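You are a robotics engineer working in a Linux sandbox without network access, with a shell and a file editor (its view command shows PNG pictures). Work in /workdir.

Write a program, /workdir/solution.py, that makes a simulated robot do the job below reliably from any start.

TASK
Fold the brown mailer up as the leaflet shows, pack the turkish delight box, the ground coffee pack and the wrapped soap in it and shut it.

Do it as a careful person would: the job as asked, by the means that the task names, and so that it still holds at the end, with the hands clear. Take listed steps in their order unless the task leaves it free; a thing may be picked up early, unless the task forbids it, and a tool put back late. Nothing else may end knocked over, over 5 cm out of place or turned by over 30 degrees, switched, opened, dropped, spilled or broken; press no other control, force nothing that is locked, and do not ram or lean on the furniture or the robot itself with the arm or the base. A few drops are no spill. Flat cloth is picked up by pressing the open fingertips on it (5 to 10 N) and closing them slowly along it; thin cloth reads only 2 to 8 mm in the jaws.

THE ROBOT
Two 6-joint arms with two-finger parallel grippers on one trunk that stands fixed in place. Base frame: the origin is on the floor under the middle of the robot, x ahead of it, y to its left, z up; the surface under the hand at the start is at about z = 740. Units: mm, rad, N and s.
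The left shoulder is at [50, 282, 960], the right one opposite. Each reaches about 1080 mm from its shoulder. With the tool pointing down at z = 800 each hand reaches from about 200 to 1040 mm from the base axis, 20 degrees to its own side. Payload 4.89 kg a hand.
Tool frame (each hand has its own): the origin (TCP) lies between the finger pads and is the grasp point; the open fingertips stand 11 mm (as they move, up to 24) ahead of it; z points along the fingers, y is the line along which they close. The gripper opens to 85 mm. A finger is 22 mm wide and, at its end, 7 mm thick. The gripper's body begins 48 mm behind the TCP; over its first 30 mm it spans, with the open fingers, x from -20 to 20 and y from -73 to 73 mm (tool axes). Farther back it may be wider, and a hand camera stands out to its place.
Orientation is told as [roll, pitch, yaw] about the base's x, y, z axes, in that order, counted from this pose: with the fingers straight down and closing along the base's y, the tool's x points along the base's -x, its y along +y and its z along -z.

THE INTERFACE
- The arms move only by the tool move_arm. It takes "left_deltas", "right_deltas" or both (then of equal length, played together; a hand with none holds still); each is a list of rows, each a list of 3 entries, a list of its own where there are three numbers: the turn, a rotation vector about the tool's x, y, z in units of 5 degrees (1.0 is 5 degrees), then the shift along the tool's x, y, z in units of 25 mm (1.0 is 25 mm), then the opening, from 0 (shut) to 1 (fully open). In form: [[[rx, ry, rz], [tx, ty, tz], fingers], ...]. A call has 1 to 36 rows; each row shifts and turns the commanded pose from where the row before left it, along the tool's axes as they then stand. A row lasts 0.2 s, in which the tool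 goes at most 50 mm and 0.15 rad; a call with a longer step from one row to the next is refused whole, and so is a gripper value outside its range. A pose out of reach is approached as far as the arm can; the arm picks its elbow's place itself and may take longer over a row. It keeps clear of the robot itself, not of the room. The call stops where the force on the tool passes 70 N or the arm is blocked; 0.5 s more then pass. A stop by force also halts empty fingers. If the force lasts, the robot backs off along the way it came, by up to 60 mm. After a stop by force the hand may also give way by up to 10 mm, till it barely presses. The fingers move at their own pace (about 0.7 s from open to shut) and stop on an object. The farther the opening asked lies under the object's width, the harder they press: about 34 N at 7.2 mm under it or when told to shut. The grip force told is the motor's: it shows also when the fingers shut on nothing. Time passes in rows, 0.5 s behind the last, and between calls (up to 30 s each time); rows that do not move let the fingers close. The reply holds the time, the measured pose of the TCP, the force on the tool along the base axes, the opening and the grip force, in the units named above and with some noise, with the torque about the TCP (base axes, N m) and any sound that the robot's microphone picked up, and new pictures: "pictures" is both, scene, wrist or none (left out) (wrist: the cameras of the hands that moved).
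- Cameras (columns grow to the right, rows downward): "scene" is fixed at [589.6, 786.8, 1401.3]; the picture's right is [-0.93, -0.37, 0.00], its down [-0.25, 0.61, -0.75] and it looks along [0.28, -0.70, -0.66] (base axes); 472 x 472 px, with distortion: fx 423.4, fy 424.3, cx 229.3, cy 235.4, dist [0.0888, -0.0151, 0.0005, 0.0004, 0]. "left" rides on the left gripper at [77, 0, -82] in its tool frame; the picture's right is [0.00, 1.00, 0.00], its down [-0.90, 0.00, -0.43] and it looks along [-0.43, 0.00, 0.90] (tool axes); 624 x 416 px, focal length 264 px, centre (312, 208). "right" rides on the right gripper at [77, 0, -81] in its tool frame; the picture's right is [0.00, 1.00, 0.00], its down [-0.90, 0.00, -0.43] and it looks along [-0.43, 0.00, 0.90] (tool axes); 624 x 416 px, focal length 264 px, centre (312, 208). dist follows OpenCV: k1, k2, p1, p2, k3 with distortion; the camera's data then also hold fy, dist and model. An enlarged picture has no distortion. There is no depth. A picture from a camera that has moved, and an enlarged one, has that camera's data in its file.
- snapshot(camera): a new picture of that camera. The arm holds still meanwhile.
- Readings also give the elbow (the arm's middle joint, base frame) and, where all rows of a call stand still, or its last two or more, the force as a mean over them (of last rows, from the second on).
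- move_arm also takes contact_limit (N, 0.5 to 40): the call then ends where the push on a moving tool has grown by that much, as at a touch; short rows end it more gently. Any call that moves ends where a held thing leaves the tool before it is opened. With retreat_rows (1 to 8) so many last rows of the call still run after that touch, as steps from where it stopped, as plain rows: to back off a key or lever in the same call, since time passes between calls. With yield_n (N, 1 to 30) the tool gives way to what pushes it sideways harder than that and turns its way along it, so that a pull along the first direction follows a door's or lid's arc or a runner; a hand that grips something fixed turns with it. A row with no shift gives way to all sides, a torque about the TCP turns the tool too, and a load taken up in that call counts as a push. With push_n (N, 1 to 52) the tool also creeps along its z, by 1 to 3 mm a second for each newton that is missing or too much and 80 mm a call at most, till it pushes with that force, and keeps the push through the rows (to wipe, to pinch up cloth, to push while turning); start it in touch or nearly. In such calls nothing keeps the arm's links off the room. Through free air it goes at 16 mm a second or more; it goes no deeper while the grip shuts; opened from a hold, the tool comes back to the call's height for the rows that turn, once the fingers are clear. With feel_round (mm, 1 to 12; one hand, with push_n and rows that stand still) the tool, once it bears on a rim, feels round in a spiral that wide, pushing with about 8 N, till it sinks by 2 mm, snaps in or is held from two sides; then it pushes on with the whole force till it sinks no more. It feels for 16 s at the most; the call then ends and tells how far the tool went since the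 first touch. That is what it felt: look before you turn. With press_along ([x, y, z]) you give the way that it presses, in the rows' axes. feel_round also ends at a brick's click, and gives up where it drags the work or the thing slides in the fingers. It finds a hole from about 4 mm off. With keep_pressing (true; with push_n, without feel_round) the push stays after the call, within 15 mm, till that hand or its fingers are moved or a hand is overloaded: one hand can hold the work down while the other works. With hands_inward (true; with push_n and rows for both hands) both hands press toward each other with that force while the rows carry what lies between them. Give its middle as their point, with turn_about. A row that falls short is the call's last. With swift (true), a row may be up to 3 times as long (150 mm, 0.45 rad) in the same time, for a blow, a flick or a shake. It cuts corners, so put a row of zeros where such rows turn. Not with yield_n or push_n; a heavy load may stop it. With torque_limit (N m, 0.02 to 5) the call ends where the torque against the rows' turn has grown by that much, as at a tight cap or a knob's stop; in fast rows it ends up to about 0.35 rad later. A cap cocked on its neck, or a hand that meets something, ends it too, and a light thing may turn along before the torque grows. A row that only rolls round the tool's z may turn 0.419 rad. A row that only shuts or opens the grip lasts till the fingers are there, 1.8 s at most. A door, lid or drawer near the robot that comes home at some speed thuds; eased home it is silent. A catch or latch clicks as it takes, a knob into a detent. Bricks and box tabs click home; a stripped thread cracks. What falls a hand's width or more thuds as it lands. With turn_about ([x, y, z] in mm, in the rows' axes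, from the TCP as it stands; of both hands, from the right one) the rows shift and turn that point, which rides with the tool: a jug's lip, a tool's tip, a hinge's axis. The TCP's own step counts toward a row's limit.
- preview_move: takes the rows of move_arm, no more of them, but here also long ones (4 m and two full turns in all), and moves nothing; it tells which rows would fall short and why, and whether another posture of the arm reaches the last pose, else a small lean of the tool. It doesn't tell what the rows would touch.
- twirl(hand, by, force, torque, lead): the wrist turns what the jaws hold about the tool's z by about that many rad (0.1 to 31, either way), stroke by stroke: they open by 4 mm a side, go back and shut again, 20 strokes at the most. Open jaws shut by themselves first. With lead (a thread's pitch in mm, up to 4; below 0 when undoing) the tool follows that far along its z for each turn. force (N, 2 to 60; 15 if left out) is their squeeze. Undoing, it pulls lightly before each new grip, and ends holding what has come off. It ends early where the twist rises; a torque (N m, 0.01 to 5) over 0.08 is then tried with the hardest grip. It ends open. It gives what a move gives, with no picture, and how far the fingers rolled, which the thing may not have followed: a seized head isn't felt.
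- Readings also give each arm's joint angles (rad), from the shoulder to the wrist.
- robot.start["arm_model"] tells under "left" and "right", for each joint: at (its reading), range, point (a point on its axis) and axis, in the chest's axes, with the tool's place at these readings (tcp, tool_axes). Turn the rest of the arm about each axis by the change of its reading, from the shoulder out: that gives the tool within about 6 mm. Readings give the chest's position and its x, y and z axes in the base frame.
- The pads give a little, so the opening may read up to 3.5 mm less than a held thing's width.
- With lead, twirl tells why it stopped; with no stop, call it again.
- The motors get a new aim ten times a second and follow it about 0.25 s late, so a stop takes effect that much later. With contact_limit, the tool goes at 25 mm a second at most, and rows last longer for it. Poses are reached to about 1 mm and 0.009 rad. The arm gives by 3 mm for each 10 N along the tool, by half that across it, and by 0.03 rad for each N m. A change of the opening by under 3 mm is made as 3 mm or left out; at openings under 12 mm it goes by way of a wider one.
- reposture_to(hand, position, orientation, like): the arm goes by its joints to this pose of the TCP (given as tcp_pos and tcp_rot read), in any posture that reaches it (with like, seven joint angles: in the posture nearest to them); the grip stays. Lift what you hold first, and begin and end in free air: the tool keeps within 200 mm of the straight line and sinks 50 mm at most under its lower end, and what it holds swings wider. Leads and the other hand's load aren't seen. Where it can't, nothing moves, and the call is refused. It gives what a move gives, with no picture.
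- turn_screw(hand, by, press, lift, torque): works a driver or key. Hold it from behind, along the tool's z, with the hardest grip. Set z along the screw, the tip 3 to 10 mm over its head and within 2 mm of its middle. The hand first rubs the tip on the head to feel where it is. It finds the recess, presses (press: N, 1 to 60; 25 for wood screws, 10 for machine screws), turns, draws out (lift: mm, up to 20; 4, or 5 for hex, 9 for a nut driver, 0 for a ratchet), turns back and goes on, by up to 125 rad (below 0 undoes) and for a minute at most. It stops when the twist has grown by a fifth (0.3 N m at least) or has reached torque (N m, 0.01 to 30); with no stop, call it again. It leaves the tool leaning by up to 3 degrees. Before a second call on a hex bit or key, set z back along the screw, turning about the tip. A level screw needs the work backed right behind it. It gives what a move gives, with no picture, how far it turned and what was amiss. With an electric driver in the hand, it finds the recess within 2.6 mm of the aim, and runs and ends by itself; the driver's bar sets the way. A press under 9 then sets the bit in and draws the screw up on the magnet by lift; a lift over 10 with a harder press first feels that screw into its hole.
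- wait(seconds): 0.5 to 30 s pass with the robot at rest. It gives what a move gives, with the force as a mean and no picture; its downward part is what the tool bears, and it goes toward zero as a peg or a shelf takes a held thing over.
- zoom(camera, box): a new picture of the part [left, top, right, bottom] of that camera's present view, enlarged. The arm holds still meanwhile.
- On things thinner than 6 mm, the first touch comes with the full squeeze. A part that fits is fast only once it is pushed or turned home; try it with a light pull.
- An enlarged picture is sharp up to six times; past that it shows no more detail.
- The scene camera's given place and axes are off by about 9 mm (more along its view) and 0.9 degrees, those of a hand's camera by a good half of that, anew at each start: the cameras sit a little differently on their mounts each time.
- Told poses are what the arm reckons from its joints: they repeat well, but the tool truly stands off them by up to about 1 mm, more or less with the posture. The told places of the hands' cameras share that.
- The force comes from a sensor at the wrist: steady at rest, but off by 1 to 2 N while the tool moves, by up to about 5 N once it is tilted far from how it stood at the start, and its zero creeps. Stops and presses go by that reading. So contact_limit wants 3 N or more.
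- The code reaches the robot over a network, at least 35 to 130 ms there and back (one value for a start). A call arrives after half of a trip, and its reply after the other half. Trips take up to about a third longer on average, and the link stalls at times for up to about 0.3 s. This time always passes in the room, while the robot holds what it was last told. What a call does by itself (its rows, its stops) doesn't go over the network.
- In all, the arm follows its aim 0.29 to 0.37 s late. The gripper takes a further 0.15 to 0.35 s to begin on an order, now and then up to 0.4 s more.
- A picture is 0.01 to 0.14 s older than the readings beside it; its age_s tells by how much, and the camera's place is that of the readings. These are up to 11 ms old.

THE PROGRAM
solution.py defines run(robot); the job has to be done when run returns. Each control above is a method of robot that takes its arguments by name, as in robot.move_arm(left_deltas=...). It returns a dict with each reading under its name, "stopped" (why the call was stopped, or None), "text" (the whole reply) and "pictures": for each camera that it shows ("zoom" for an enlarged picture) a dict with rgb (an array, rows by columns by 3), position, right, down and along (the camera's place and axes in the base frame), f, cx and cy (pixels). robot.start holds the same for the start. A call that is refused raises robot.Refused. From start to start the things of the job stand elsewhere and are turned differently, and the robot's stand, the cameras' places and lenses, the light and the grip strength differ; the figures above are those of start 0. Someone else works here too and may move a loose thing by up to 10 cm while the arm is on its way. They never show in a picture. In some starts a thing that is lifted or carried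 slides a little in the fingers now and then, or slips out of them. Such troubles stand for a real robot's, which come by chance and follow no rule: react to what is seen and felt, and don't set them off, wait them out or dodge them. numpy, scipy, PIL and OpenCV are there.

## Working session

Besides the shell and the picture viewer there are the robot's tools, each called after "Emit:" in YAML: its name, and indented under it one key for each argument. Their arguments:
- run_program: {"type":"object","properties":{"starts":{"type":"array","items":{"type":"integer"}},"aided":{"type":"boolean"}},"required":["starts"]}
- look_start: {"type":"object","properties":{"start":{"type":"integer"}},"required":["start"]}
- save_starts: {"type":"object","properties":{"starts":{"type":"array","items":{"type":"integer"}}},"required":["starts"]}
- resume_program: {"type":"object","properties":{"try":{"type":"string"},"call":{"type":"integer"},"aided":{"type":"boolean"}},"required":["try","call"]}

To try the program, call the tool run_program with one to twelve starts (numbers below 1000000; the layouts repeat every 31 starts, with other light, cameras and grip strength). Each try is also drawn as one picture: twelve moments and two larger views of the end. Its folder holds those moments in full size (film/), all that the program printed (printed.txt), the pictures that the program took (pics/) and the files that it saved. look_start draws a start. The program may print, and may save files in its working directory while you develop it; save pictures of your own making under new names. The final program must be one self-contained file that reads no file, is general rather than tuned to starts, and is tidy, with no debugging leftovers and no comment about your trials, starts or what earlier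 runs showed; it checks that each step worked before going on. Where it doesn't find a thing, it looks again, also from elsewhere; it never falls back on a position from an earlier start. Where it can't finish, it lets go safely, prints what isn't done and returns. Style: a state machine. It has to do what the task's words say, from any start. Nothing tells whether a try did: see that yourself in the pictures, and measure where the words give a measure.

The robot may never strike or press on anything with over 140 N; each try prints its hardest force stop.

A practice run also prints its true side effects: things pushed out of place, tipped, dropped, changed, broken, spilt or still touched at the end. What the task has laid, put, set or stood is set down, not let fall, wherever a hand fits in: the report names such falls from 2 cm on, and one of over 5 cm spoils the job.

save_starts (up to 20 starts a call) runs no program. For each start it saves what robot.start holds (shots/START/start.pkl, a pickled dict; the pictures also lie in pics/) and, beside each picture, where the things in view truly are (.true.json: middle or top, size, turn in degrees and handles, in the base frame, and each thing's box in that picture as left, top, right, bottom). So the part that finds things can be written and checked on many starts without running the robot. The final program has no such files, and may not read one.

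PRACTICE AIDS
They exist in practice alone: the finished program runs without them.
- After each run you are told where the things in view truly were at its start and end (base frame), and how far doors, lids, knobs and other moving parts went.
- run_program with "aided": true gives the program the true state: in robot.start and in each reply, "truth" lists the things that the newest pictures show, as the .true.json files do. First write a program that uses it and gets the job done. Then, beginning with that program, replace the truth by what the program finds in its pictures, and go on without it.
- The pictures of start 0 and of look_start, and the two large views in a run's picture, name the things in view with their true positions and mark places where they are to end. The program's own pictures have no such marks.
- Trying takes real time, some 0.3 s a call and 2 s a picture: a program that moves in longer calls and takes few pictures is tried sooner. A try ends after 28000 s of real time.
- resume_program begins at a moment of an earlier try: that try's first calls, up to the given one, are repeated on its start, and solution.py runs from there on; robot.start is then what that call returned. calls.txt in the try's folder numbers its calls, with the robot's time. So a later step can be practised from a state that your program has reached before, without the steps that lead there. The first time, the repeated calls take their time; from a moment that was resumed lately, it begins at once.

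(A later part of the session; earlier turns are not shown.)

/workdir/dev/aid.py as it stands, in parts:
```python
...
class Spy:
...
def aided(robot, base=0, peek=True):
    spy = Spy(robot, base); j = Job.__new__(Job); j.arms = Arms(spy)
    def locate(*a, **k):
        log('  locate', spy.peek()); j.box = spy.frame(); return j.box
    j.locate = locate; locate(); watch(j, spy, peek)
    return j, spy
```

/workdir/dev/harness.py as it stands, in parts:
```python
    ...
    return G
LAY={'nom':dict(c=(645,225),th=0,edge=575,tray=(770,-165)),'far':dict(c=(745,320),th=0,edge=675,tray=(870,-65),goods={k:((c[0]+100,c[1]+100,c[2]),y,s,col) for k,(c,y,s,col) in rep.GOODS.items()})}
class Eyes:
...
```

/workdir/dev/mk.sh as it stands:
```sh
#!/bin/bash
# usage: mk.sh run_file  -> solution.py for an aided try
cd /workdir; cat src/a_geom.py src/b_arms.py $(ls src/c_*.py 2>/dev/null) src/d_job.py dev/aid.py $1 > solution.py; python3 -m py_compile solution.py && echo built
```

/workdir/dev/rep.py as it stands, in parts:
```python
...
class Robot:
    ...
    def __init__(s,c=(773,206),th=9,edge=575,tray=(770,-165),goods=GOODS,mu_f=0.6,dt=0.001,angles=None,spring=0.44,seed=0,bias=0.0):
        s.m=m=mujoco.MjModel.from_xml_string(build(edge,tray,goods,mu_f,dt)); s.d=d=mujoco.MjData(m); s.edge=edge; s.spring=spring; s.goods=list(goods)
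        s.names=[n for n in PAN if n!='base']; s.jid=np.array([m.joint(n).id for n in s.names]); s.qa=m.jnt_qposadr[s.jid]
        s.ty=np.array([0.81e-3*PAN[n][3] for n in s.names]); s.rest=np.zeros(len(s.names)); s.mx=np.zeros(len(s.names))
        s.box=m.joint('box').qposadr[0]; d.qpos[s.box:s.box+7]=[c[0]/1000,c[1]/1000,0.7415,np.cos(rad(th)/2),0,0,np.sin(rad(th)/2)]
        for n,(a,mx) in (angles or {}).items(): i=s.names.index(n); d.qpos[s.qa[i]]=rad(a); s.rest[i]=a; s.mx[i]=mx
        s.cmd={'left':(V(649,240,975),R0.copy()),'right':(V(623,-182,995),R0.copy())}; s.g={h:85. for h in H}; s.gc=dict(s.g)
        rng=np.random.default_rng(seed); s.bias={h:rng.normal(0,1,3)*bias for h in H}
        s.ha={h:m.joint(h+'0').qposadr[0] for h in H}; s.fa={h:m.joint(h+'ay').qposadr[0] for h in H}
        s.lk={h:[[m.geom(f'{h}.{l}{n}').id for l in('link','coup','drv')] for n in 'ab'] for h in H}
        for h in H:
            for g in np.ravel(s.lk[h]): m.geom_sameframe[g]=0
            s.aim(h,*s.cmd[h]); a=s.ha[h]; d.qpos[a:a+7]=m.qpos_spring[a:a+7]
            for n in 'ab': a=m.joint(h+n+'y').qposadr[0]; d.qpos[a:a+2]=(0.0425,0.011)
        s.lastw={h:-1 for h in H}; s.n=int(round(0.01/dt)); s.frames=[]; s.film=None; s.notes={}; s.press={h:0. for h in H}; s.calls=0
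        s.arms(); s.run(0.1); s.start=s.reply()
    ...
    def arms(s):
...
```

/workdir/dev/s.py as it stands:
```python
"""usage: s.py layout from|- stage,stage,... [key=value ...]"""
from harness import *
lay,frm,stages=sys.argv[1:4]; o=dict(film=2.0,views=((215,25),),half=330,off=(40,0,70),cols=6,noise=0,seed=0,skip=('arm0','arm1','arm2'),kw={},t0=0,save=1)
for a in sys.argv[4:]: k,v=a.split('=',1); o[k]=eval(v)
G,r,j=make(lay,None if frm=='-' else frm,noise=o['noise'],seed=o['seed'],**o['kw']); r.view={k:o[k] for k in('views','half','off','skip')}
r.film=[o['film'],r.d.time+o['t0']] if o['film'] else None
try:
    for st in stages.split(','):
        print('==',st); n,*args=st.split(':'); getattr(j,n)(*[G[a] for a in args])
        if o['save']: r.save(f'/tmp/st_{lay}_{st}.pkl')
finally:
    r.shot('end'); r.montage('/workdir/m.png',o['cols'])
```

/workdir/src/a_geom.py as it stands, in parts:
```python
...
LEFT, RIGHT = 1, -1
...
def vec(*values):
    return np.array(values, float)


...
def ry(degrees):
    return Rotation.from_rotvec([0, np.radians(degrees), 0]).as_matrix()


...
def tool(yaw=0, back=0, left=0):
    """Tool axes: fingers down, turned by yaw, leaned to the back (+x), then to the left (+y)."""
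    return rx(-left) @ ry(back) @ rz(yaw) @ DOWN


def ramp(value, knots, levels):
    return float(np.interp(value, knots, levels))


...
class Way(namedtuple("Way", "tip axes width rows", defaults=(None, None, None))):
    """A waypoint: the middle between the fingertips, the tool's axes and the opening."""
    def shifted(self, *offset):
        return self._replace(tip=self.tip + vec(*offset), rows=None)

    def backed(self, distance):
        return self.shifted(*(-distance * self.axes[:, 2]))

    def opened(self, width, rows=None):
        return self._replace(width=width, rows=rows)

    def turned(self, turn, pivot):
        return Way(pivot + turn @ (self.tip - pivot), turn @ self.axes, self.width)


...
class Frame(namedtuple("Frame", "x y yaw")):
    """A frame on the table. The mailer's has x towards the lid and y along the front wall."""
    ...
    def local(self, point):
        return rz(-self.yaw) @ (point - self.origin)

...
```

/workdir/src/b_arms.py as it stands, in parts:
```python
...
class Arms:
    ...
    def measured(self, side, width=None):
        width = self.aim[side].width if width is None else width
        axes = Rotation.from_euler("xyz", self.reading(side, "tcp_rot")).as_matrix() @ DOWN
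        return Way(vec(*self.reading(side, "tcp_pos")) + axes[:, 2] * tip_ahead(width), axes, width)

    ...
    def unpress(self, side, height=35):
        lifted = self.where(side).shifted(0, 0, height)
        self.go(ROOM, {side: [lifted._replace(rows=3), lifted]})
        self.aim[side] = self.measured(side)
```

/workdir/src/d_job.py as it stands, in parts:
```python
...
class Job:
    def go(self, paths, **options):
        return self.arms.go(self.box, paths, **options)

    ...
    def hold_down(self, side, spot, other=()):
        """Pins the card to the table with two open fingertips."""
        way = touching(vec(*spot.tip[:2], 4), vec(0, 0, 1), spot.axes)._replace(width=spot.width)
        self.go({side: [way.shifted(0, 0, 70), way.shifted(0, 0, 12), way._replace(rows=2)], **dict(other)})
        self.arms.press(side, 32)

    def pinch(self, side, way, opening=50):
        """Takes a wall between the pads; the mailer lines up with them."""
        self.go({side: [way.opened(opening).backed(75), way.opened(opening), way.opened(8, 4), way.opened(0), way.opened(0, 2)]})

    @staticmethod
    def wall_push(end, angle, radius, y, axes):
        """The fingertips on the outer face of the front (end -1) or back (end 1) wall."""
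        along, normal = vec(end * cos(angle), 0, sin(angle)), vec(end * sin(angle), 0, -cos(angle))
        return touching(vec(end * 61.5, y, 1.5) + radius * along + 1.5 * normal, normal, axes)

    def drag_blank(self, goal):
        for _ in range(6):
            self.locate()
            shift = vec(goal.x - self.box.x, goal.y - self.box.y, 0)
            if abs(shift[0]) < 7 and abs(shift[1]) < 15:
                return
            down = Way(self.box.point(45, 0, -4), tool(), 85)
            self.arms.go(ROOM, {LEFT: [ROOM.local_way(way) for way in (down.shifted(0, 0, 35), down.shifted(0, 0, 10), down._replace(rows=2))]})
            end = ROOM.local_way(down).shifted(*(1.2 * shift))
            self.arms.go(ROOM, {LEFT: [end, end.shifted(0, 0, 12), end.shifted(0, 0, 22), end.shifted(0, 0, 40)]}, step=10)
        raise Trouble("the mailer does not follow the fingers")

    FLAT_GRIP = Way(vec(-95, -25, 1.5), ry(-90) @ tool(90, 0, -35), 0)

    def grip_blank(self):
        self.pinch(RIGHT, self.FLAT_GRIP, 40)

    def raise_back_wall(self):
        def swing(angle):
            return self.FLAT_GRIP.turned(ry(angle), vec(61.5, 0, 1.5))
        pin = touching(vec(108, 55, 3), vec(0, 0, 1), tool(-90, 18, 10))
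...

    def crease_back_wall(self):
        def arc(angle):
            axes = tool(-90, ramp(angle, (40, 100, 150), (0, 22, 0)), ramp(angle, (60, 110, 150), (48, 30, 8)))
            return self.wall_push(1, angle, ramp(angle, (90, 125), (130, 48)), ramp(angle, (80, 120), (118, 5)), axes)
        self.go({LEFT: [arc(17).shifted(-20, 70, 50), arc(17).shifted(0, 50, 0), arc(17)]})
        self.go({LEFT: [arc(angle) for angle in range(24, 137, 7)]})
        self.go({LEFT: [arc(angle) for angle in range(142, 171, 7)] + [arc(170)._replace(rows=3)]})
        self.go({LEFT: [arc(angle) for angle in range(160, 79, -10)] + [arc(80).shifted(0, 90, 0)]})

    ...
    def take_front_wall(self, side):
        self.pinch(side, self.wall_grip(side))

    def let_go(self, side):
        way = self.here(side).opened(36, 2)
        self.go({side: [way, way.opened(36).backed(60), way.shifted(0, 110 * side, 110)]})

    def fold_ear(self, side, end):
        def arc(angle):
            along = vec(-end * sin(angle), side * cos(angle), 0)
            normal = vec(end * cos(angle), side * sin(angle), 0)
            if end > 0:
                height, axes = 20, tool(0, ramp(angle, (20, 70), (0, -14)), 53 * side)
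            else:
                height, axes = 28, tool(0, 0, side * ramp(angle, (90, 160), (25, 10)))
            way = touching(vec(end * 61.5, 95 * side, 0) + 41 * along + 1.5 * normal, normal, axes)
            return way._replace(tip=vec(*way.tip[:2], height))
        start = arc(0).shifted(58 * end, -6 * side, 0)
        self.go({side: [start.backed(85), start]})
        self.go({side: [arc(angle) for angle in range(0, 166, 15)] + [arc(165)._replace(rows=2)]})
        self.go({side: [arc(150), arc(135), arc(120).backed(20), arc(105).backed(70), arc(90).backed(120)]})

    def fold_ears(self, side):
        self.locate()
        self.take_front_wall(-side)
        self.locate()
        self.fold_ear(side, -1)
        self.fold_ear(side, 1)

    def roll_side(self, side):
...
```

```bash
cd /workdir/dev
python3 - <<'E'
p='/workdir/dev/rep.py'; s=open(p).read()
s=s.replace("s.rest=np.zeros(len(s.names));","s.spring=spring*np.array([1.13 if n[1:] in('FE','BE') else 0.92 if n in('FW','BW') else 1 for n in s.names]); s.rest=np.zeros(len(s.names));")
open(p,'w').write(s)
p='/workdir/src/d_job.py'; s=open(p).read()
a=s.index('    def crease_back_wall'); b=s.index('    @staticmethod\n    def wall_grip')
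s=s[:a]+'''    def flatten(self, side, end, y, axes):
        """Presses a wall over as far as it goes, so that it springs back to upright."""
        start = self.wall_push(end, 140, 56, y, axes)
        low = self.wall_push(end, 160, 54, y, axes)
        for height in (8, 5, 2):
            low = low._replace(tip=vec(*low.tip[:2], height))
            self.go({side: [low._replace(rows=4), low._replace(rows=10)]})
            if self.box.local(self.arms.measured(side).tip)[2] < 22:
                break
        self.go({side: [start._replace(rows=3)]})

    def crease_back_wall(self):
        def arc(angle, radius=130, y=118):
            axes = tool(-90, ramp(angle, (40, 100), (0, 8)), ramp(y, (0, 118), (8, ramp(angle, (70, 135), (48, 25)))))
            return self.wall_push(1, angle, radius, y, axes)
        inward = [arc(135, 130, 60), arc(138, 110, 10), arc(140, 56, 10)]
        self.go({LEFT: [arc(17).shifted(-20, 70, 50), arc(17).shifted(0, 50, 0), arc(17)]})
        self.go({LEFT: [arc(angle) for angle in range(27, 136, 9)]})
        self.go({LEFT: inward})
        self.flatten(LEFT, 1, 10, inward[-1].axes)
        self.go({LEFT: inward[1::-1] + [arc(angle) for angle in range(135, 89, -15)] + [arc(90).shifted(0, 90, 0)]})

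    def fold_front_wall(self):
        def swing(angle):
            return self.FLAT_GRIP.turned(ry(angle), vec(-61.5, 0, 1.5))

        def arc(angle):
            return self.wall_push(-1, angle, ramp(angle, (90, 140), (48, 56)), -25, tool(90, ramp(angle, (60, 140), (-60, -16)), -22))
        self.hold_down(LEFT, Way(vec(8, 196, 0), tool(-90, 0, 10), 70))
        self.go({RIGHT: [swing(angle) for angle in [*range(8, 105, 8), *range(96, 55, -8)]]})
        self.go({RIGHT: [swing(56).opened(30, 2), swing(56).opened(30).backed(55), arc(25).backed(30), arc(35)]})
        self.go({RIGHT: [arc(angle) for angle in range(50, 141, 10)]})
        self.flatten(RIGHT, -1, -25, arc(140).axes)
        self.go({RIGHT: [arc(angle) for angle in range(125, 79, -15)] + [arc(80).shifted(-10, 0, 60)]})
        self.arms.unpress(LEFT)

'''+s[b:]
s=s.replace("FLAT_GRIP = Way(vec(-95, -25, 1.5), ry(-90) @ tool(90, 0, -35), 0)","FLAT_GRIP = Way(vec(-92, 0, 1.5), ry(-90) @ tool(90, 0, -42), 0)")
open(p,'w').write(s)
E
python3 s.py far - grip_blank,raise_back_wall,crease_back_wall,fold_front_wall film=0 | cut -c1-330; python3 s.py nom - grip_blank,raise_back_wall,crease_back_wall,fold_front_wall film=0 | grep -E "NEAR|LOW|SING|ROLL"| cut -c1-330; python3 s.py nom fold_front_wall fold_ears:LEFT film=0 | cut -c1-330
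```

```text
== grip_blank
  6.0 L20 (751.9,326.0,-0.0) th-0.0 tilt0  | r.pada/FW:34 r.padb/FW:34
== raise_back_wall
  9.7 L49 (751.9,326.0,0.0) th-0.0 tilt0  | r.pada/FW:34 r.padb/FW:34 l.pada/BW:11
 13.8 L50 (762.9,326.2,33.8) th0.0 tilt33 FW=2 BW=32 | r.pada/FW:35 r.padb/FW:34 l.pada/BW:12 right REACH:0.99
 15.1 L51 (762.7,326.0,33.8) th0.1 tilt33 FW=2 BW=33 | r.pada/FW:34 r.padb/FW:34
 16.4 L52 (751.3,326.0,0.0) th0.1 tilt0 BW=33 | r.pada/FW:34 r.padb/FW:34
== crease_back_wall
 18.7 L70 (751.4,325.5,0.0) th-0.2 tilt0 BW=35 | r.pada/FW:34 r.padb/FW:34 left REACH:1.01 l.follb/LLW:2
 21.6 L71 (749.7,325.4,13.6) th-0.2 tilt13 FW=12 BW=127 LID=5 LLW=18 | left REACH:0.99 r.pada/FW:34 r.padb/FW:36 l.follb/LLW:5 r.cam/RFE:5 l.padb/LLW:5
 23.1 L72 (751.3,325.1,-0.0) th-0.3 tilt0 BW=139 LID=17 LBE=-12 LLW=12 RBE=-12 | r.pada/FW:35 r.padb/FW:34 l.padb/LLW:5 l.padb/LID:24
 26.2 L60 (751.2,325.1,-0.0) th-0.3 tilt0 BW=166 LID=-3 LBE=-90 LLW=12 RBE=-89 | r.pada/FW:34 r.padb/FW:35 l.padb/LID:29 l.padb/BW:48 r.drvb/TF:1
 27.1 L63 (750.8,325.7,1.6) th-0.0 tilt1 BW=144 LID=13 LBE=-66 LLW=12 RBE=-66 | r.pada/FW:35 r.padb/FW:35 l.padb/BW:40 r.drvb/TF:1
 29.8 L74 (751.0,325.8,6.2) th0.1 tilt6 FW=6 BW=108 LID=13 LBE=-42 LLW=12 RBE=-42 | r.pada/FW:34 r.padb/FW:35 l.padb/BW:6 l.padb/LID:10
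== fold_front_wall
 31.7 L15 (751.3,325.9,0.8) th0.1 tilt1 BW=114 LID=13 LBE=-41 LLW=13 RBE=-42 | r.pada/FW:34 r.padb/FW:34 l.pada/LIW:1 l.pack/LLW:0
 33.2 L16 (751.3,325.9,-0.0) th0.1 tilt0 BW=115 LID=13 LBE=-41 LLW=13 RBE=-41 | r.pada/FW:34 r.padb/FW:34 l.pada/LIW:16 l.padb/LIW:15 l.pack/LLW:0
 37.3 L83 (748.0,325.7,-0.0) th-0.7 tilt0 FW=55 BW=101 LID=11 LBE=-41 LLW=17 RBE=-41 | r.pada/FW:33 r.padb/FW:43 l.pack/LLW:1 l.pada/LIW:18 l.padb/LIW:16 r.drvb/LID:1 r.cam/RFE:3 r.body/RLW:3
 39.6 L84 (748.1,325.7,0.4) th-0.7 tilt0 FW=55 BW=101 LID=12 LBE=-41 LLW=15 RBE=-41 | r.cam/RFE:6 l.pack/LLW:1 l.pada/LIW:16 l.padb/LIW:15
 41.9 L85 (750.7,325.5,0.3) th-0.1 tilt0 FW=134 BW=101 LID=12 LFE=-5 LBE=-41 LLW=15 RFE=-5 RBE=-41 | l.pack/LLW:2 l.pada/LIW:16 l.padb/LIW:16 r.padb/FW:8
 45.0 L60 (750.7,325.5,-0.0) th-0.0 tilt0 FW=165 BW=101 LID=11 LFE=-90 LBE=-41 LLW=16 RFE=-90 RBE=-41 | r.padb/FW:32 l.pack/LLW:3 l.pada/LIW:17 l.padb/LIW:16 r.pada/FW:27
 45.9 L63 (751.1,325.5,0.0) th0.1 tilt0 FW=135 BW=101 LID=11 LFE=-47 LBE=-41 LLW=16 RFE=-47 RBE=-41 | r.pada/FW:11 r.padb/FW:20 l.pack/LLW:2 l.pada/LIW:16 l.padb/LIW:16
 48.2 L87 (751.1,325.4,0.1) th0.1 tilt0 FW=103 BW=101 LID=11 LFE=-41 LBE=-40 LLW=16 RFE=-41 RBE=-41 | r.padb/FW:2 l.pack/LLW:2 l.pada/LIW:16 l.padb/LIW:16
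 49.3 L88 (750.7,324.7,-0.0) th0.2 tilt0 FW=103 BW=101 LID=11 LFE=-41 LBE=-40 LLW=12 RFE=-41 RBE=-40 | l.pack/LLW:1 l.pada/LIW:11 l.padb/LIW:11
== fold_ears:LEFT
 52.8 L20 (650.7,229.8,-0.0) th0.2 tilt0 FW=90 BW=101 LID=11 LFE=-41 LBE=-40 LLW=12 RFE=-41 RBE=-40 | r.padb/FW:34 r.pada/FW:34 l.pack/LLW:1
 55.9 L112 (650.7,229.8,-0.0) th0.2 tilt0 FW=90 BW=101 LID=11 LFE=-41 LBE=-40 LLW=12 RFE=-41 RBE=-40 | r.pada/FW:34 r.padb/FW:34
 59.2 L113 (650.5,229.1,3.1) th0.0 tilt2 FW=93 BW=84 LID=7 LFE=164 LBE=-42 LLW=121 RFE=-41 RBE=-39 | r.pada/FW:35 r.padb/FW:36 l.pada/LFE:1 l.padb/LFE:2 l.pack/LLW:6 l.carrierb/LFE:2
 60.9 L114 (650.7,229.5,0.0) th0.1 tilt0 FW=90 BW=99 LID=11 LFE=88 LBE=-42 LLW=59 RFE=-41 RBE=-39 | r.pada/FW:35 r.padb/FW:34 l.padb/LFE:1 l.pack/LLW:2 l.carrierb/LFE:1
 62.4 L112 (650.7,229.5,-0.0) th0.1 tilt0 FW=90 BW=99 LID=11 LFE=88 LBE=-42 LLW=59 RFE=-41 RBE=-39 | r.pada/FW:34 r.padb/FW:34
 65.7 L113 (651.8,228.4,0.9) th-0.5 tilt1 FW=91 BW=79 LID=9 LFE=88 LBE=156 LLW=92 RFE=-40 RBE=-39 | r.pada/FW:40 r.padb/FW:35 l.pada/LBE:6 l.padb/LBE:26 l.coupb/LLW:2 l.follb/LFE:1 l.linkb/LFE:0
 67.4 L114 (650.7,229.6,0.3) th0.2 tilt0 FW=90 BW=92 LID=12 LFE=76 LBE=94 LLW=64 RFE=-40 RBE=-38 | r.pada/FW:38 r.padb/FW:35 l.coupb/LLW:1 l.padb/LBE:1 l.drvb/LLW:1 l.linka/LFE:8
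```

```bash
cd /workdir/dev; python3 - <<'E'
p='/workdir/src/d_job.py'; s=open(p).read()
s=s.replace("FLAT_GRIP = Way(vec(-92, 0, 1.5), ry(-90) @ tool(90, 0, -42), 0)","FLAT_GRIP = Way(vec(-95, -15, 1.5), ry(-90) @ tool(90, 0, -35), 0)")
s=s.replace("axes = tool(-90, ramp(angle, (40, 100), (0, 8)), ramp(y, (0, 118), (8, ramp(angle, (70, 135), (48, 25)))))","axes = tool(0, ramp(angle, (30, 90), (-15, 8)), ramp(y, (10, 118), (8, ramp(angle, (90, 135), (60, 30)))))")
s=s.replace("Way(vec(8, 196, 0), tool(-90, 0, 10), 70)","Way(vec(8, 196, 0), tool(-90, 0, 20), 70)")
s=s.replace("height, axes = 28, tool(0, 0, side * ramp(angle, (90, 160), (25, 10)))","height, axes = 28, tool(0, ramp(angle, (90, 160), (-15, -4)), side * ramp(angle, (90, 160), (25, 10)))")
s=s.replace("for height in (8, 5, 2):","for height in (11, 7, 3):")
open(p,'w').write(s)
E
python3 s.py far - grip_blank,raise_back_wall,crease_back_wall,fold_front_wall film=0 | cut -c1-330; python3 s.py nom - grip_blank,raise_back_wall,crease_back_wall,fold_front_wall film=0 | grep -E "NEAR|LOW|SING|ROLL"| cut -c1-330; python3 s.py nom fold_front_wall fold_ears:LEFT film=0 | cut -c1-330
```

```text
== grip_blank
  5.8 L20 (745.1,320.1,-0.0) th-0.0 tilt0  | r.pada/FW:34 r.padb/FW:34
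== raise_back_wall
  9.5 L49 (745.1,320.1,0.0) th-0.0 tilt0  | r.pada/FW:34 r.padb/FW:34 l.pada/BW:11
 13.6 L50 (756.5,320.2,35.6) th-0.0 tilt35 BW=34 | r.pada/FW:35 r.padb/FW:34 l.pada/BW:12 right REACH:1.00
 14.9 L51 (756.5,320.1,35.6) th0.0 tilt35 BW=34 | r.pada/FW:34 r.padb/FW:34
 16.2 L52 (745.2,320.1,0.0) th0.0 tilt0 BW=35 | r.pada/FW:34 r.padb/FW:34
== crease_back_wall
 19.9 L70 (745.2,320.1,0.0) th0.0 tilt0 BW=35 | r.pada/FW:34 r.padb/FW:34 left REACH:1.03
 22.8 L71 (744.5,320.7,5.8) th0.4 tilt5 FW=5 BW=129 LID=6 LLW=4 | r.pada/FW:34 r.padb/FW:35 l.follb/LLW:4 l.carrierb/LLW:1 l.padb/LLW:3 l.pada/LLW:2
 24.3 L72 (744.7,320.4,-0.0) th0.3 tilt0 BW=136 LID=4 LBE=-8 RBE=-8 | r.pada/FW:35 r.padb/FW:34 l.pada/LLW:5 l.pada/LID:15 l.pada/BW:12
 27.4 L60 (744.7,320.4,-0.0) th0.3 tilt0 BW=163 LBE=-90 RBE=-90 | r.pada/FW:38 r.padb/FW:34 l.pada/BW:29 r.drvb/TF:0
 28.3 L63 (744.2,320.9,0.0) th0.5 tilt0 BW=139 LID=4 LBE=-56 RBE=-56 | r.pada/FW:34 r.padb/FW:35 l.pada/BW:22 r.drvb/TF:0
 31.6 L74 (744.5,321.4,-0.0) th0.7 tilt0 BW=103 LID=4 LBE=-41 RBE=-41 | r.pada/FW:34 r.padb/FW:35 l.pada/BW:5 l.pada/LID:5 l.pada/LLW:2
== fold_front_wall
 35.1 L15 (744.5,321.4,-0.0) th0.7 tilt0 BW=103 LID=4 LBE=-41 RBE=-41 | r.pada/FW:34 r.padb/FW:34
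 36.6 L16 (744.5,321.4,0.0) th0.7 tilt0 BW=103 LID=4 LBE=-41 RBE=-41 | r.pada/FW:34 r.padb/FW:34 l.pada/LIW:16 l.padb/LIW:16
 40.7 L83 (744.3,321.3,0.3) th0.7 tilt0 FW=56 BW=103 LID=4 LBE=-41 RBE=-41 | r.pada/FW:35 r.padb/FW:35 l.pada/LIW:16 l.padb/LIW:16
 43.0 L84 (744.3,321.3,0.0) th0.7 tilt0 FW=56 BW=103 LID=4 LBE=-40 RBE=-41 | l.pada/LIW:16 l.padb/LIW:16
 45.3 L85 (748.8,321.1,-0.0) th1.8 tilt0 FW=134 BW=102 LID=4 LFE=-5 LBE=-40 RFE=-5 RBE=-40 | l.pada/LIW:16 l.padb/LIW:16 r.padb/FW:9
 48.4 L60 (748.9,321.1,-0.0) th1.9 tilt0 FW=165 BW=102 LID=4 LFE=-91 LBE=-40 RFE=-90 RBE=-40 | r.padb/FW:31 l.pada/LIW:16 l.padb/LIW:16 r.pada/FW:14
 49.3 L63 (749.3,321.1,0.0) th2.0 tilt0 FW=136 BW=102 LID=4 LFE=-48 LBE=-40 RFE=-48 RBE=-40 | r.pada/FW:1 r.padb/FW:17 l.pada/LIW:16 l.padb/LIW:16
 51.6 L87 (749.3,321.1,0.0) th2.0 tilt0 FW=102 BW=102 LID=3 LFE=-41 LBE=-40 RFE=-41 RBE=-40 | r.padb/FW:2 l.pada/LIW:16 l.padb/LIW:16
 52.7 L88 (749.3,321.1,-0.0) th2.0 tilt0 FW=102 BW=102 LID=3 LFE=-41 LBE=-40 RFE=-41 RBE=-40 | l.pada/LIW:11 l.padb/LIW:11
== fold_ears:LEFT
 56.2 L20 (649.3,226.2,-0.0) th2.0 tilt0 FW=90 BW=101 LID=3 LFE=-41 LBE=-40 RFE=-41 RBE=-40 | r.padb/FW:34 r.pada/FW:34
 59.3 L112 (649.3,226.2,-0.0) th2.0 tilt0 FW=90 BW=101 LID=3 LFE=-41 LBE=-40 RFE=-41 RBE=-40 | r.pada/FW:34 r.padb/FW:34
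 62.6 L113 (648.9,226.3,-0.0) th2.2 tilt0 FW=90 BW=101 LID=3 LFE=165 LBE=-40 RFE=-41 RBE=-40 | r.pada/FW:35 r.padb/FW:35 l.pada/LFE:1 l.padb/LFE:1 l.carrierb/LFE:2
 64.3 L114 (649.2,226.2,-0.0) th2.0 tilt0 FW=90 BW=101 LID=3 LFE=88 LBE=-40 RFE=-41 RBE=-39 | r.pada/FW:35 r.padb/FW:34 l.padb/LFE:1 l.carrierb/LFE:1
 66.0 L112 (649.2,226.2,-0.0) th2.0 tilt0 FW=90 BW=101 LID=3 LFE=88 LBE=-39 RFE=-40 RBE=-39 | r.pada/FW:34 r.padb/FW:34
 69.3 L113 (649.9,225.5,-0.0) th1.5 tilt0 FW=90 BW=91 LID=4 LFE=88 LBE=164 RFE=-40 RBE=-39 | r.pada/FW:39 r.padb/FW:34 l.pada/LBE:6 l.padb/LBE:24 l.follb/LFE:1 l.linkb/LFE:0
 71.0 L114 (649.3,226.3,0.3) th2.0 tilt0 FW=90 BW=92 LID=3 LFE=76 LBE=87 RFE=-40 RBE=-39 | r.pada/FW:37 r.padb/FW:35 l.padb/LBE:1 l.linka/LFE:6
```

```bash
cd /workdir/dev; python3 - <<'E'
p='/workdir/src/d_job.py'; s=open(p).read()
s=s.replace("[arc(150), arc(135), arc(120).backed(20), arc(105).backed(70), arc(90).backed(120)]","[arc(150).backed(5), arc(140).backed(40), arc(135).backed(150)]")
s=s.replace("def arc(angle, radius=130, y=118):","def arc(angle, radius=120, y=118):").replace("[arc(17).shifted(-20, 70, 50), arc(17).shifted(0, 50, 0), arc(17)]","[arc(17).shifted(-30, 50, 50), arc(17).shifted(-10, 45, 0), arc(17)]").replace("arc(135, 130, 60), arc(138, 110, 10)","arc(135, 120, 60), arc(138, 105, 10)")
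open(p,'w').write(s)
p='harness.py'; s=open(p).read()
s=s.replace("c=(745,320),th=0,edge=675","c=(737,312),th=0,edge=675").replace("c=(645,225),th=0","c=(639,235),th=0")
open(p,'w').write(s)
E
python3 s.py far - grip_blank,raise_back_wall,crease_back_wall,fold_front_wall,fold_ears:LEFT,let_go:RIGHT,fold_ears:RIGHT,roll_side:RIGHT,let_go:LEFT,locate,take_front_wall:RIGHT,roll_side:LEFT,let_go:RIGHT film=0 > /tmp/o; grep -E "==|REACH|NEAR|ARM|SING|ROLL|tray|delight|soap" /tmp/o | sed 's/(.*|//' | cut -c1-200; tail -1 /tmp/o
```

```text
== grip_blank
== raise_back_wall
== crease_back_wall
 19.9 L70  r.pada/FW:34 r.padb/FW:34 left REACH:1.00
== fold_front_wall
== fold_ears:LEFT
== let_go:RIGHT
== fold_ears:RIGHT
 86.0 L112  l.pada/FW:34 l.padb/FW:34 right REACH:0.99
 89.3 L113  right REACH:1.00 l.pada/FW:34 l.padb/FW:35 r.padb/RBE:1 r.pada/RBE:2 r.folla/RFE:1 r.linka/RFE:0
== roll_side:RIGHT
== let_go:LEFT
== locate
== take_front_wall:RIGHT
== roll_side:LEFT
== let_go:RIGHT
124.7 L99 (741.2,318.9,-0.0) th2.0 tilt0 FW=90 BW=90 LID=3 LFE=90 LBE=90 LOW=90 LWT=84 LIW=96 RFE=90 RBE=90 ROW=90 RWT=86 RIW=94 RLW=9 | 
```

```bash
cd /workdir; cat > dev/r17.py <<'E'
def run(robot):
    j, spy = aided(robot, peek=False)
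    edge, y = {773: (575, 238), 784: (675, 315)}[int(j.box.x)]
    j.drag_blank(Frame(edge + 60, y, 0))
    j.go({LEFT: [Way(vec(0, 120, 150), tool(-45), 0)], RIGHT: [Way(vec(-170, -130, 150), tool(45, -30, -15), 40)]})
    j.grip_blank(); j.locate()
    j.box = Frame(edge + 62, y, 0); j.go({RIGHT: [j.FLAT_GRIP]}, step=10); j.locate()
    j.raise_back_wall(); j.locate(); j.peeking = True; j.crease_back_wall(); j.locate(); j.fold_front_wall()
    j.fold_ears(LEFT); j.let_go(RIGHT); j.fold_ears(RIGHT); j.locate(); j.roll_side(RIGHT)
    if spy.truth['right inner wall']['now'] + spy.truth['right wall top']['now'] < 170: return
    j.let_go(LEFT); j.locate(); j.take_front_wall(RIGHT); j.locate(); j.roll_side(LEFT); j.let_go(RIGHT)
E
dev/mk.sh dev/r17.py
```

```text
built
```

Emit:
run_program:
  starts: [0,2]
  aided: true

```text
start 0: the program ran to its end; ended at 205 s after 144 calls; force stops 0; side effects: none; picture: runs/017_start0/film.png
truly, at the start (base frame, mm): brown mailer middle [773.0, 206.0, 741.0], turned -81.0 degrees; turkish delight box middle [710.0, -120.0, 755.0], turned -90.0 degrees; brown mailer inside top [777.0, 207.0, 743.0], turned -81.0 degrees; ground coffee pack middle [775.0, -215.0, 754.0], turned -90.0 degrees; wrapped soap middle [835.0, -115.0, 754.0], turned -90.0 degrees; brown mailer front wall middle [682.0, 192.0, 741.0], turned to 0.0 degrees (shut 90.0, open 0.0); brown mailer left front ear middle [664.0, 313.0, 741.0], turned to -0.0 degrees (shut 90.0, open 0.0); brown mailer left outer wall middle [753.0, 335.0, 741.0], turned to 0.0 degrees (shut 90.0, open 0.0); brown mailer left wall top middle [748.0, 369.0, 741.0], turned to 0.0 degrees (shut 90.0, open 0.0); cream goods tray middle [770.0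, -165.0, 747.0], turned -90.0 degrees; brown mailer right front ear middle [701.0, 71.0, 741.0], turned to -0.0 degrees (shut 90.0, open 0.0); brown mailer left inner wall middle [742.0, 403.0, 741.0], turned to 0.0 degrees (shut 90.0, open 0.0); brown mailer back wall middle [865.0, 220.0, 741.0], turned to -0.0 degrees (shut 90.0, open 0.0); brown mailer right outer wall middle [793.0, 78.0, 741.0], turned to 0.0 degrees (shut 90.0, open 0.0); brown mailer left back ear middle [845.0, 341.0, 741.0], turned to 0.0 degrees (shut 90.0, open 0.0); brown mailer right wall top middle [799.0, 43.0, 741.0], turned to 0.0 degrees (shut 90.0, open 0.0)
truly, at the end (base frame, mm): brown mailer middle [640.0, 239.0, 741.0], turned -89.0 degrees; turkish delight box middle [710.0, -120.0, 755.0], turned -90.0 degrees; brown mailer inside top [644.0, 239.0, 743.0], turned -89.0 degrees; ground coffee pack middle [775.0, -215.0, 754.0], turned -90.0 degrees; wrapped soap middle [835.0, -115.0, 754.0], turned -90.0 degrees; brown mailer left wall top middle [638.0, 334.0, 805.0], turned to 80.3 degrees (shut 90.0, open 0.0); brown mailer left inner wall middle [638.0, 331.0, 775.0], turned to 98.9 degrees (shut 90.0, open 0.0); brown mailer left front ear middle [604.0, 334.0, 772.0], turned to 89.6 degrees (shut 90.0, open 0.0); brown mailer left outer wall middle [638.0, 338.0, 773.0], turned to 89.6 degrees (shut 90.0, open 0.0); brown mailer left lid wing middle [704.0, 351.0, 865.0], turned to 1.2 degrees (shut 90.0, open 0.0); brown mailer left back ear middle [674.0, 335.0, 773.0], turned to 89.5 degrees (shut 90.0, open 0.0); brown mailer front wall middle [579.0, 238.0, 773.0], turned to 90.0 degrees (shut 90.0, open 0.0); brown mailer right wall top middle [643.0, 144.0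, 805.0], turned to 76.6 degrees (shut 90.0, open 0.0); brown mailer lid middle [707.0, 241.0, 864.0], turned to 0.4 degrees (shut 90.0, open 0.0); brown mailer right lid wing middle [709.0, 130.0, 865.0], turned to 0.2 degrees (shut 90.0, open 0.0); brown mailer right front ear middle [609.0, 143.0, 772.0], turned to 89.6 degrees (shut 90.0, open 0.0)
truly, parts that move: brown mailer front wall turns from 90 (shut) to 0 (open) degrees: 0 at the start, -0.5 to 162.2 on the way, 90 at the end; brown mailer left front ear turns from 90 (shut) to 0 (open) degrees: -0 at the start, -76.3 to 162.1 on the way, 89.6 at the end; brown mailer left outer wall turns from 90 (shut) to 0 (open) degrees: 0 at the start, 0 to 90.4 on the way, 89.6 at the end; brown mailer left wall top turns from 90 (shut) to 0 (open) degrees: 0 at the start, -0.8 to 98.9 on the way, 80.3 at the end; brown mailer right front ear turns from 90 (shut) to 0 (open) degrees: -0 at the start, -76.3 to 166.4 on the way, 89.6 at the end; brown mailer left inner wall turns from 90 (shut) to 0 (open) degrees: 0 at the start, 0 to 99.1 on the way, 98.9 at the end; brown mailer back wall turns from 90 (shut) to 0 (open) degrees: -0 at the start, -0 to 162.1 on the way, 85.3 at the end; brown mailer right outer wall turns from 90 (shut) to 0 (open) degrees: 0 at the start, -0.2 to 90.3 on the way, 89.7 at the end

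start 2: the program ran to its end; ended at 202 s after 145 calls; force stops 0; side effects: parcel left inner is still touched; picture: runs/017_start2/film.png
truly, at the start (base frame, mm): brown mailer middle [784.0, 305.0, 741.0], turned -75.0 degrees; turkish delight box middle [808.0, -17.0, 755.0], turned -92.0 degrees; brown mailer inside top [788.0, 306.0, 743.0], turned -75.0 degrees; ground coffee pack middle [869.0, -115.0, 754.0], turned -92.0 degrees; wrapped soap middle [933.0, -18.0, 754.0], turned -93.0 degrees; brown mailer left front ear middle [664.0, 400.0, 741.0], turned to -0.0 degrees (shut 90.0, open 0.0); brown mailer front wall middle [694.0, 281.0, 741.0], turned to 0.0 degrees (shut 90.0, open 0.0); brown mailer left outer wall middle [751.0, 430.0, 741.0], turned to 0.0 degrees (shut 90.0, open 0.0); brown mailer left wall top middle [743.0, 464.0, 741.0], turned to 0.0 degrees (shut 90.0, open 0.0); brown mailer left inner wall middle [734.0, 497.0, 741.0], turned to 0.0 degrees (shut 90.0, open 0.0); brown mailer right front ear middle [726.0, 163.0, 741.0], turned to -0.0 degrees (shut 90.0, open 0.0); brown mailer left back ear middle [842.0, 446.0, 741.0], turned to 0.0 degrees (shut 90.0, open 0.0); cream goods tray middle [866.0, -65.0, 747.0], turned -92.0 degrees; brown mailer right outer wall middle [816.0, 179.0, 741.0], turned to 0.0 degrees (shut 90.0, open 0.0); brown mailer back wall middle [874.0, 328.0, 741.0], turned to -0.0 degrees (shut 90.0, open 0.0); brown mailer right wall top middle [825.0, 145.0, 741.0], turned to 0.0 degrees (shut 90.0, open 0.0)
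truly, at the end (base frame, mm): brown mailer middle [744.0, 316.0, 741.0], turned -89.0 degrees; turkish delight box middle [808.0, -17.0, 755.0], turned -92.0 degrees; brown mailer inside top [748.0, 316.0, 743.0], turned -89.0 degrees; ground coffee pack middle [869.0, -115.0, 754.0], turned -92.0 degrees; wrapped soap middle [933.0, -18.0, 754.0], turned -93.0 degrees; brown mailer left inner wall middle [742.0, 419.0, 811.0], turned to 42.8 degrees (shut 90.0, open 0.0); brown mailer left wall top middle [741.0, 449.0, 796.0], turned to 60.5 degrees (shut 90.0, open 0.0); brown mailer left front ear middle [708.0, 411.0, 772.0], turned to 87.1 degrees (shut 90.0, open 0.0); brown mailer left outer wall middle [741.0, 432.0, 767.0], turned to 54.8 degrees (shut 90.0, open 0.0); brown mailer left lid wing middle [811.0, 427.0, 865.0], turned to 1.2 degrees (shut 90.0, open 0.0); brown mailer left back ear middle [778.0, 414.0, 774.0], turned to 84.3 degrees (shut 90.0, open 0.0); brown mailer front wall middle [682.0, 314.0, 773.0], turned to 89.8 degrees (shut 90.0, open 0.0); brown mailer right wall top middle [745.0, 220.0, 805.0], turned to 74.0 degrees (shut 90.0, open 0.0); brown mailer lid middle [814.0, 317.0, 864.0], turned to 0.5 degrees (shut 90.0, open 0.0); brown mailer right lid wing middle [816.0, 206.0, 865.0], turned to 0.1 degrees (shut 90.0, open 0.0); brown mailer right front ear middle [711.0, 220.0, 772.0], turned to 89.6 degrees (shut 90.0, open 0.0)
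truly, parts that move: brown mailer left front ear turns from 90 (shut) to 0 (open) degrees: -0 at the start, -74.8 to 165.1 on the way, 87.1 at the end; brown mailer front wall turns from 90 (shut) to 0 (open) degrees: 0 at the start, -0.6 to 161.9 on the way, 89.8 at the end; brown mailer left outer wall turns from 90 (shut) to 0 (open) degrees: 0 at the start, 0 to 90.4 on the way, 54.8 at the end; brown mailer left wall top turns from 90 (shut) to 0 (open) degrees: 0 at the start, -0.8 to 98.5 on the way, 60.5 at the end; brown mailer left inner wall turns from 90 (shut) to 0 (open) degrees: 0 at the start, 0 to 66.5 on the way, 42.8 at the end; brown mailer right front ear turns from 90 (shut) to 0 (open) degrees: -0 at the start, -74.8 to 164.6 on the way, 89.6 at the end; brown mailer left back ear turns from 90 (shut) to 0 (open) degrees: 0 at the start, -75.6 to 159 on the way, 84.3 at the end; brown mailer right outer wall turns from 90 (shut) to 0 (open) degrees: 0 at the start, -0.3 to 90.4 on the way, 89.8 at the end
```

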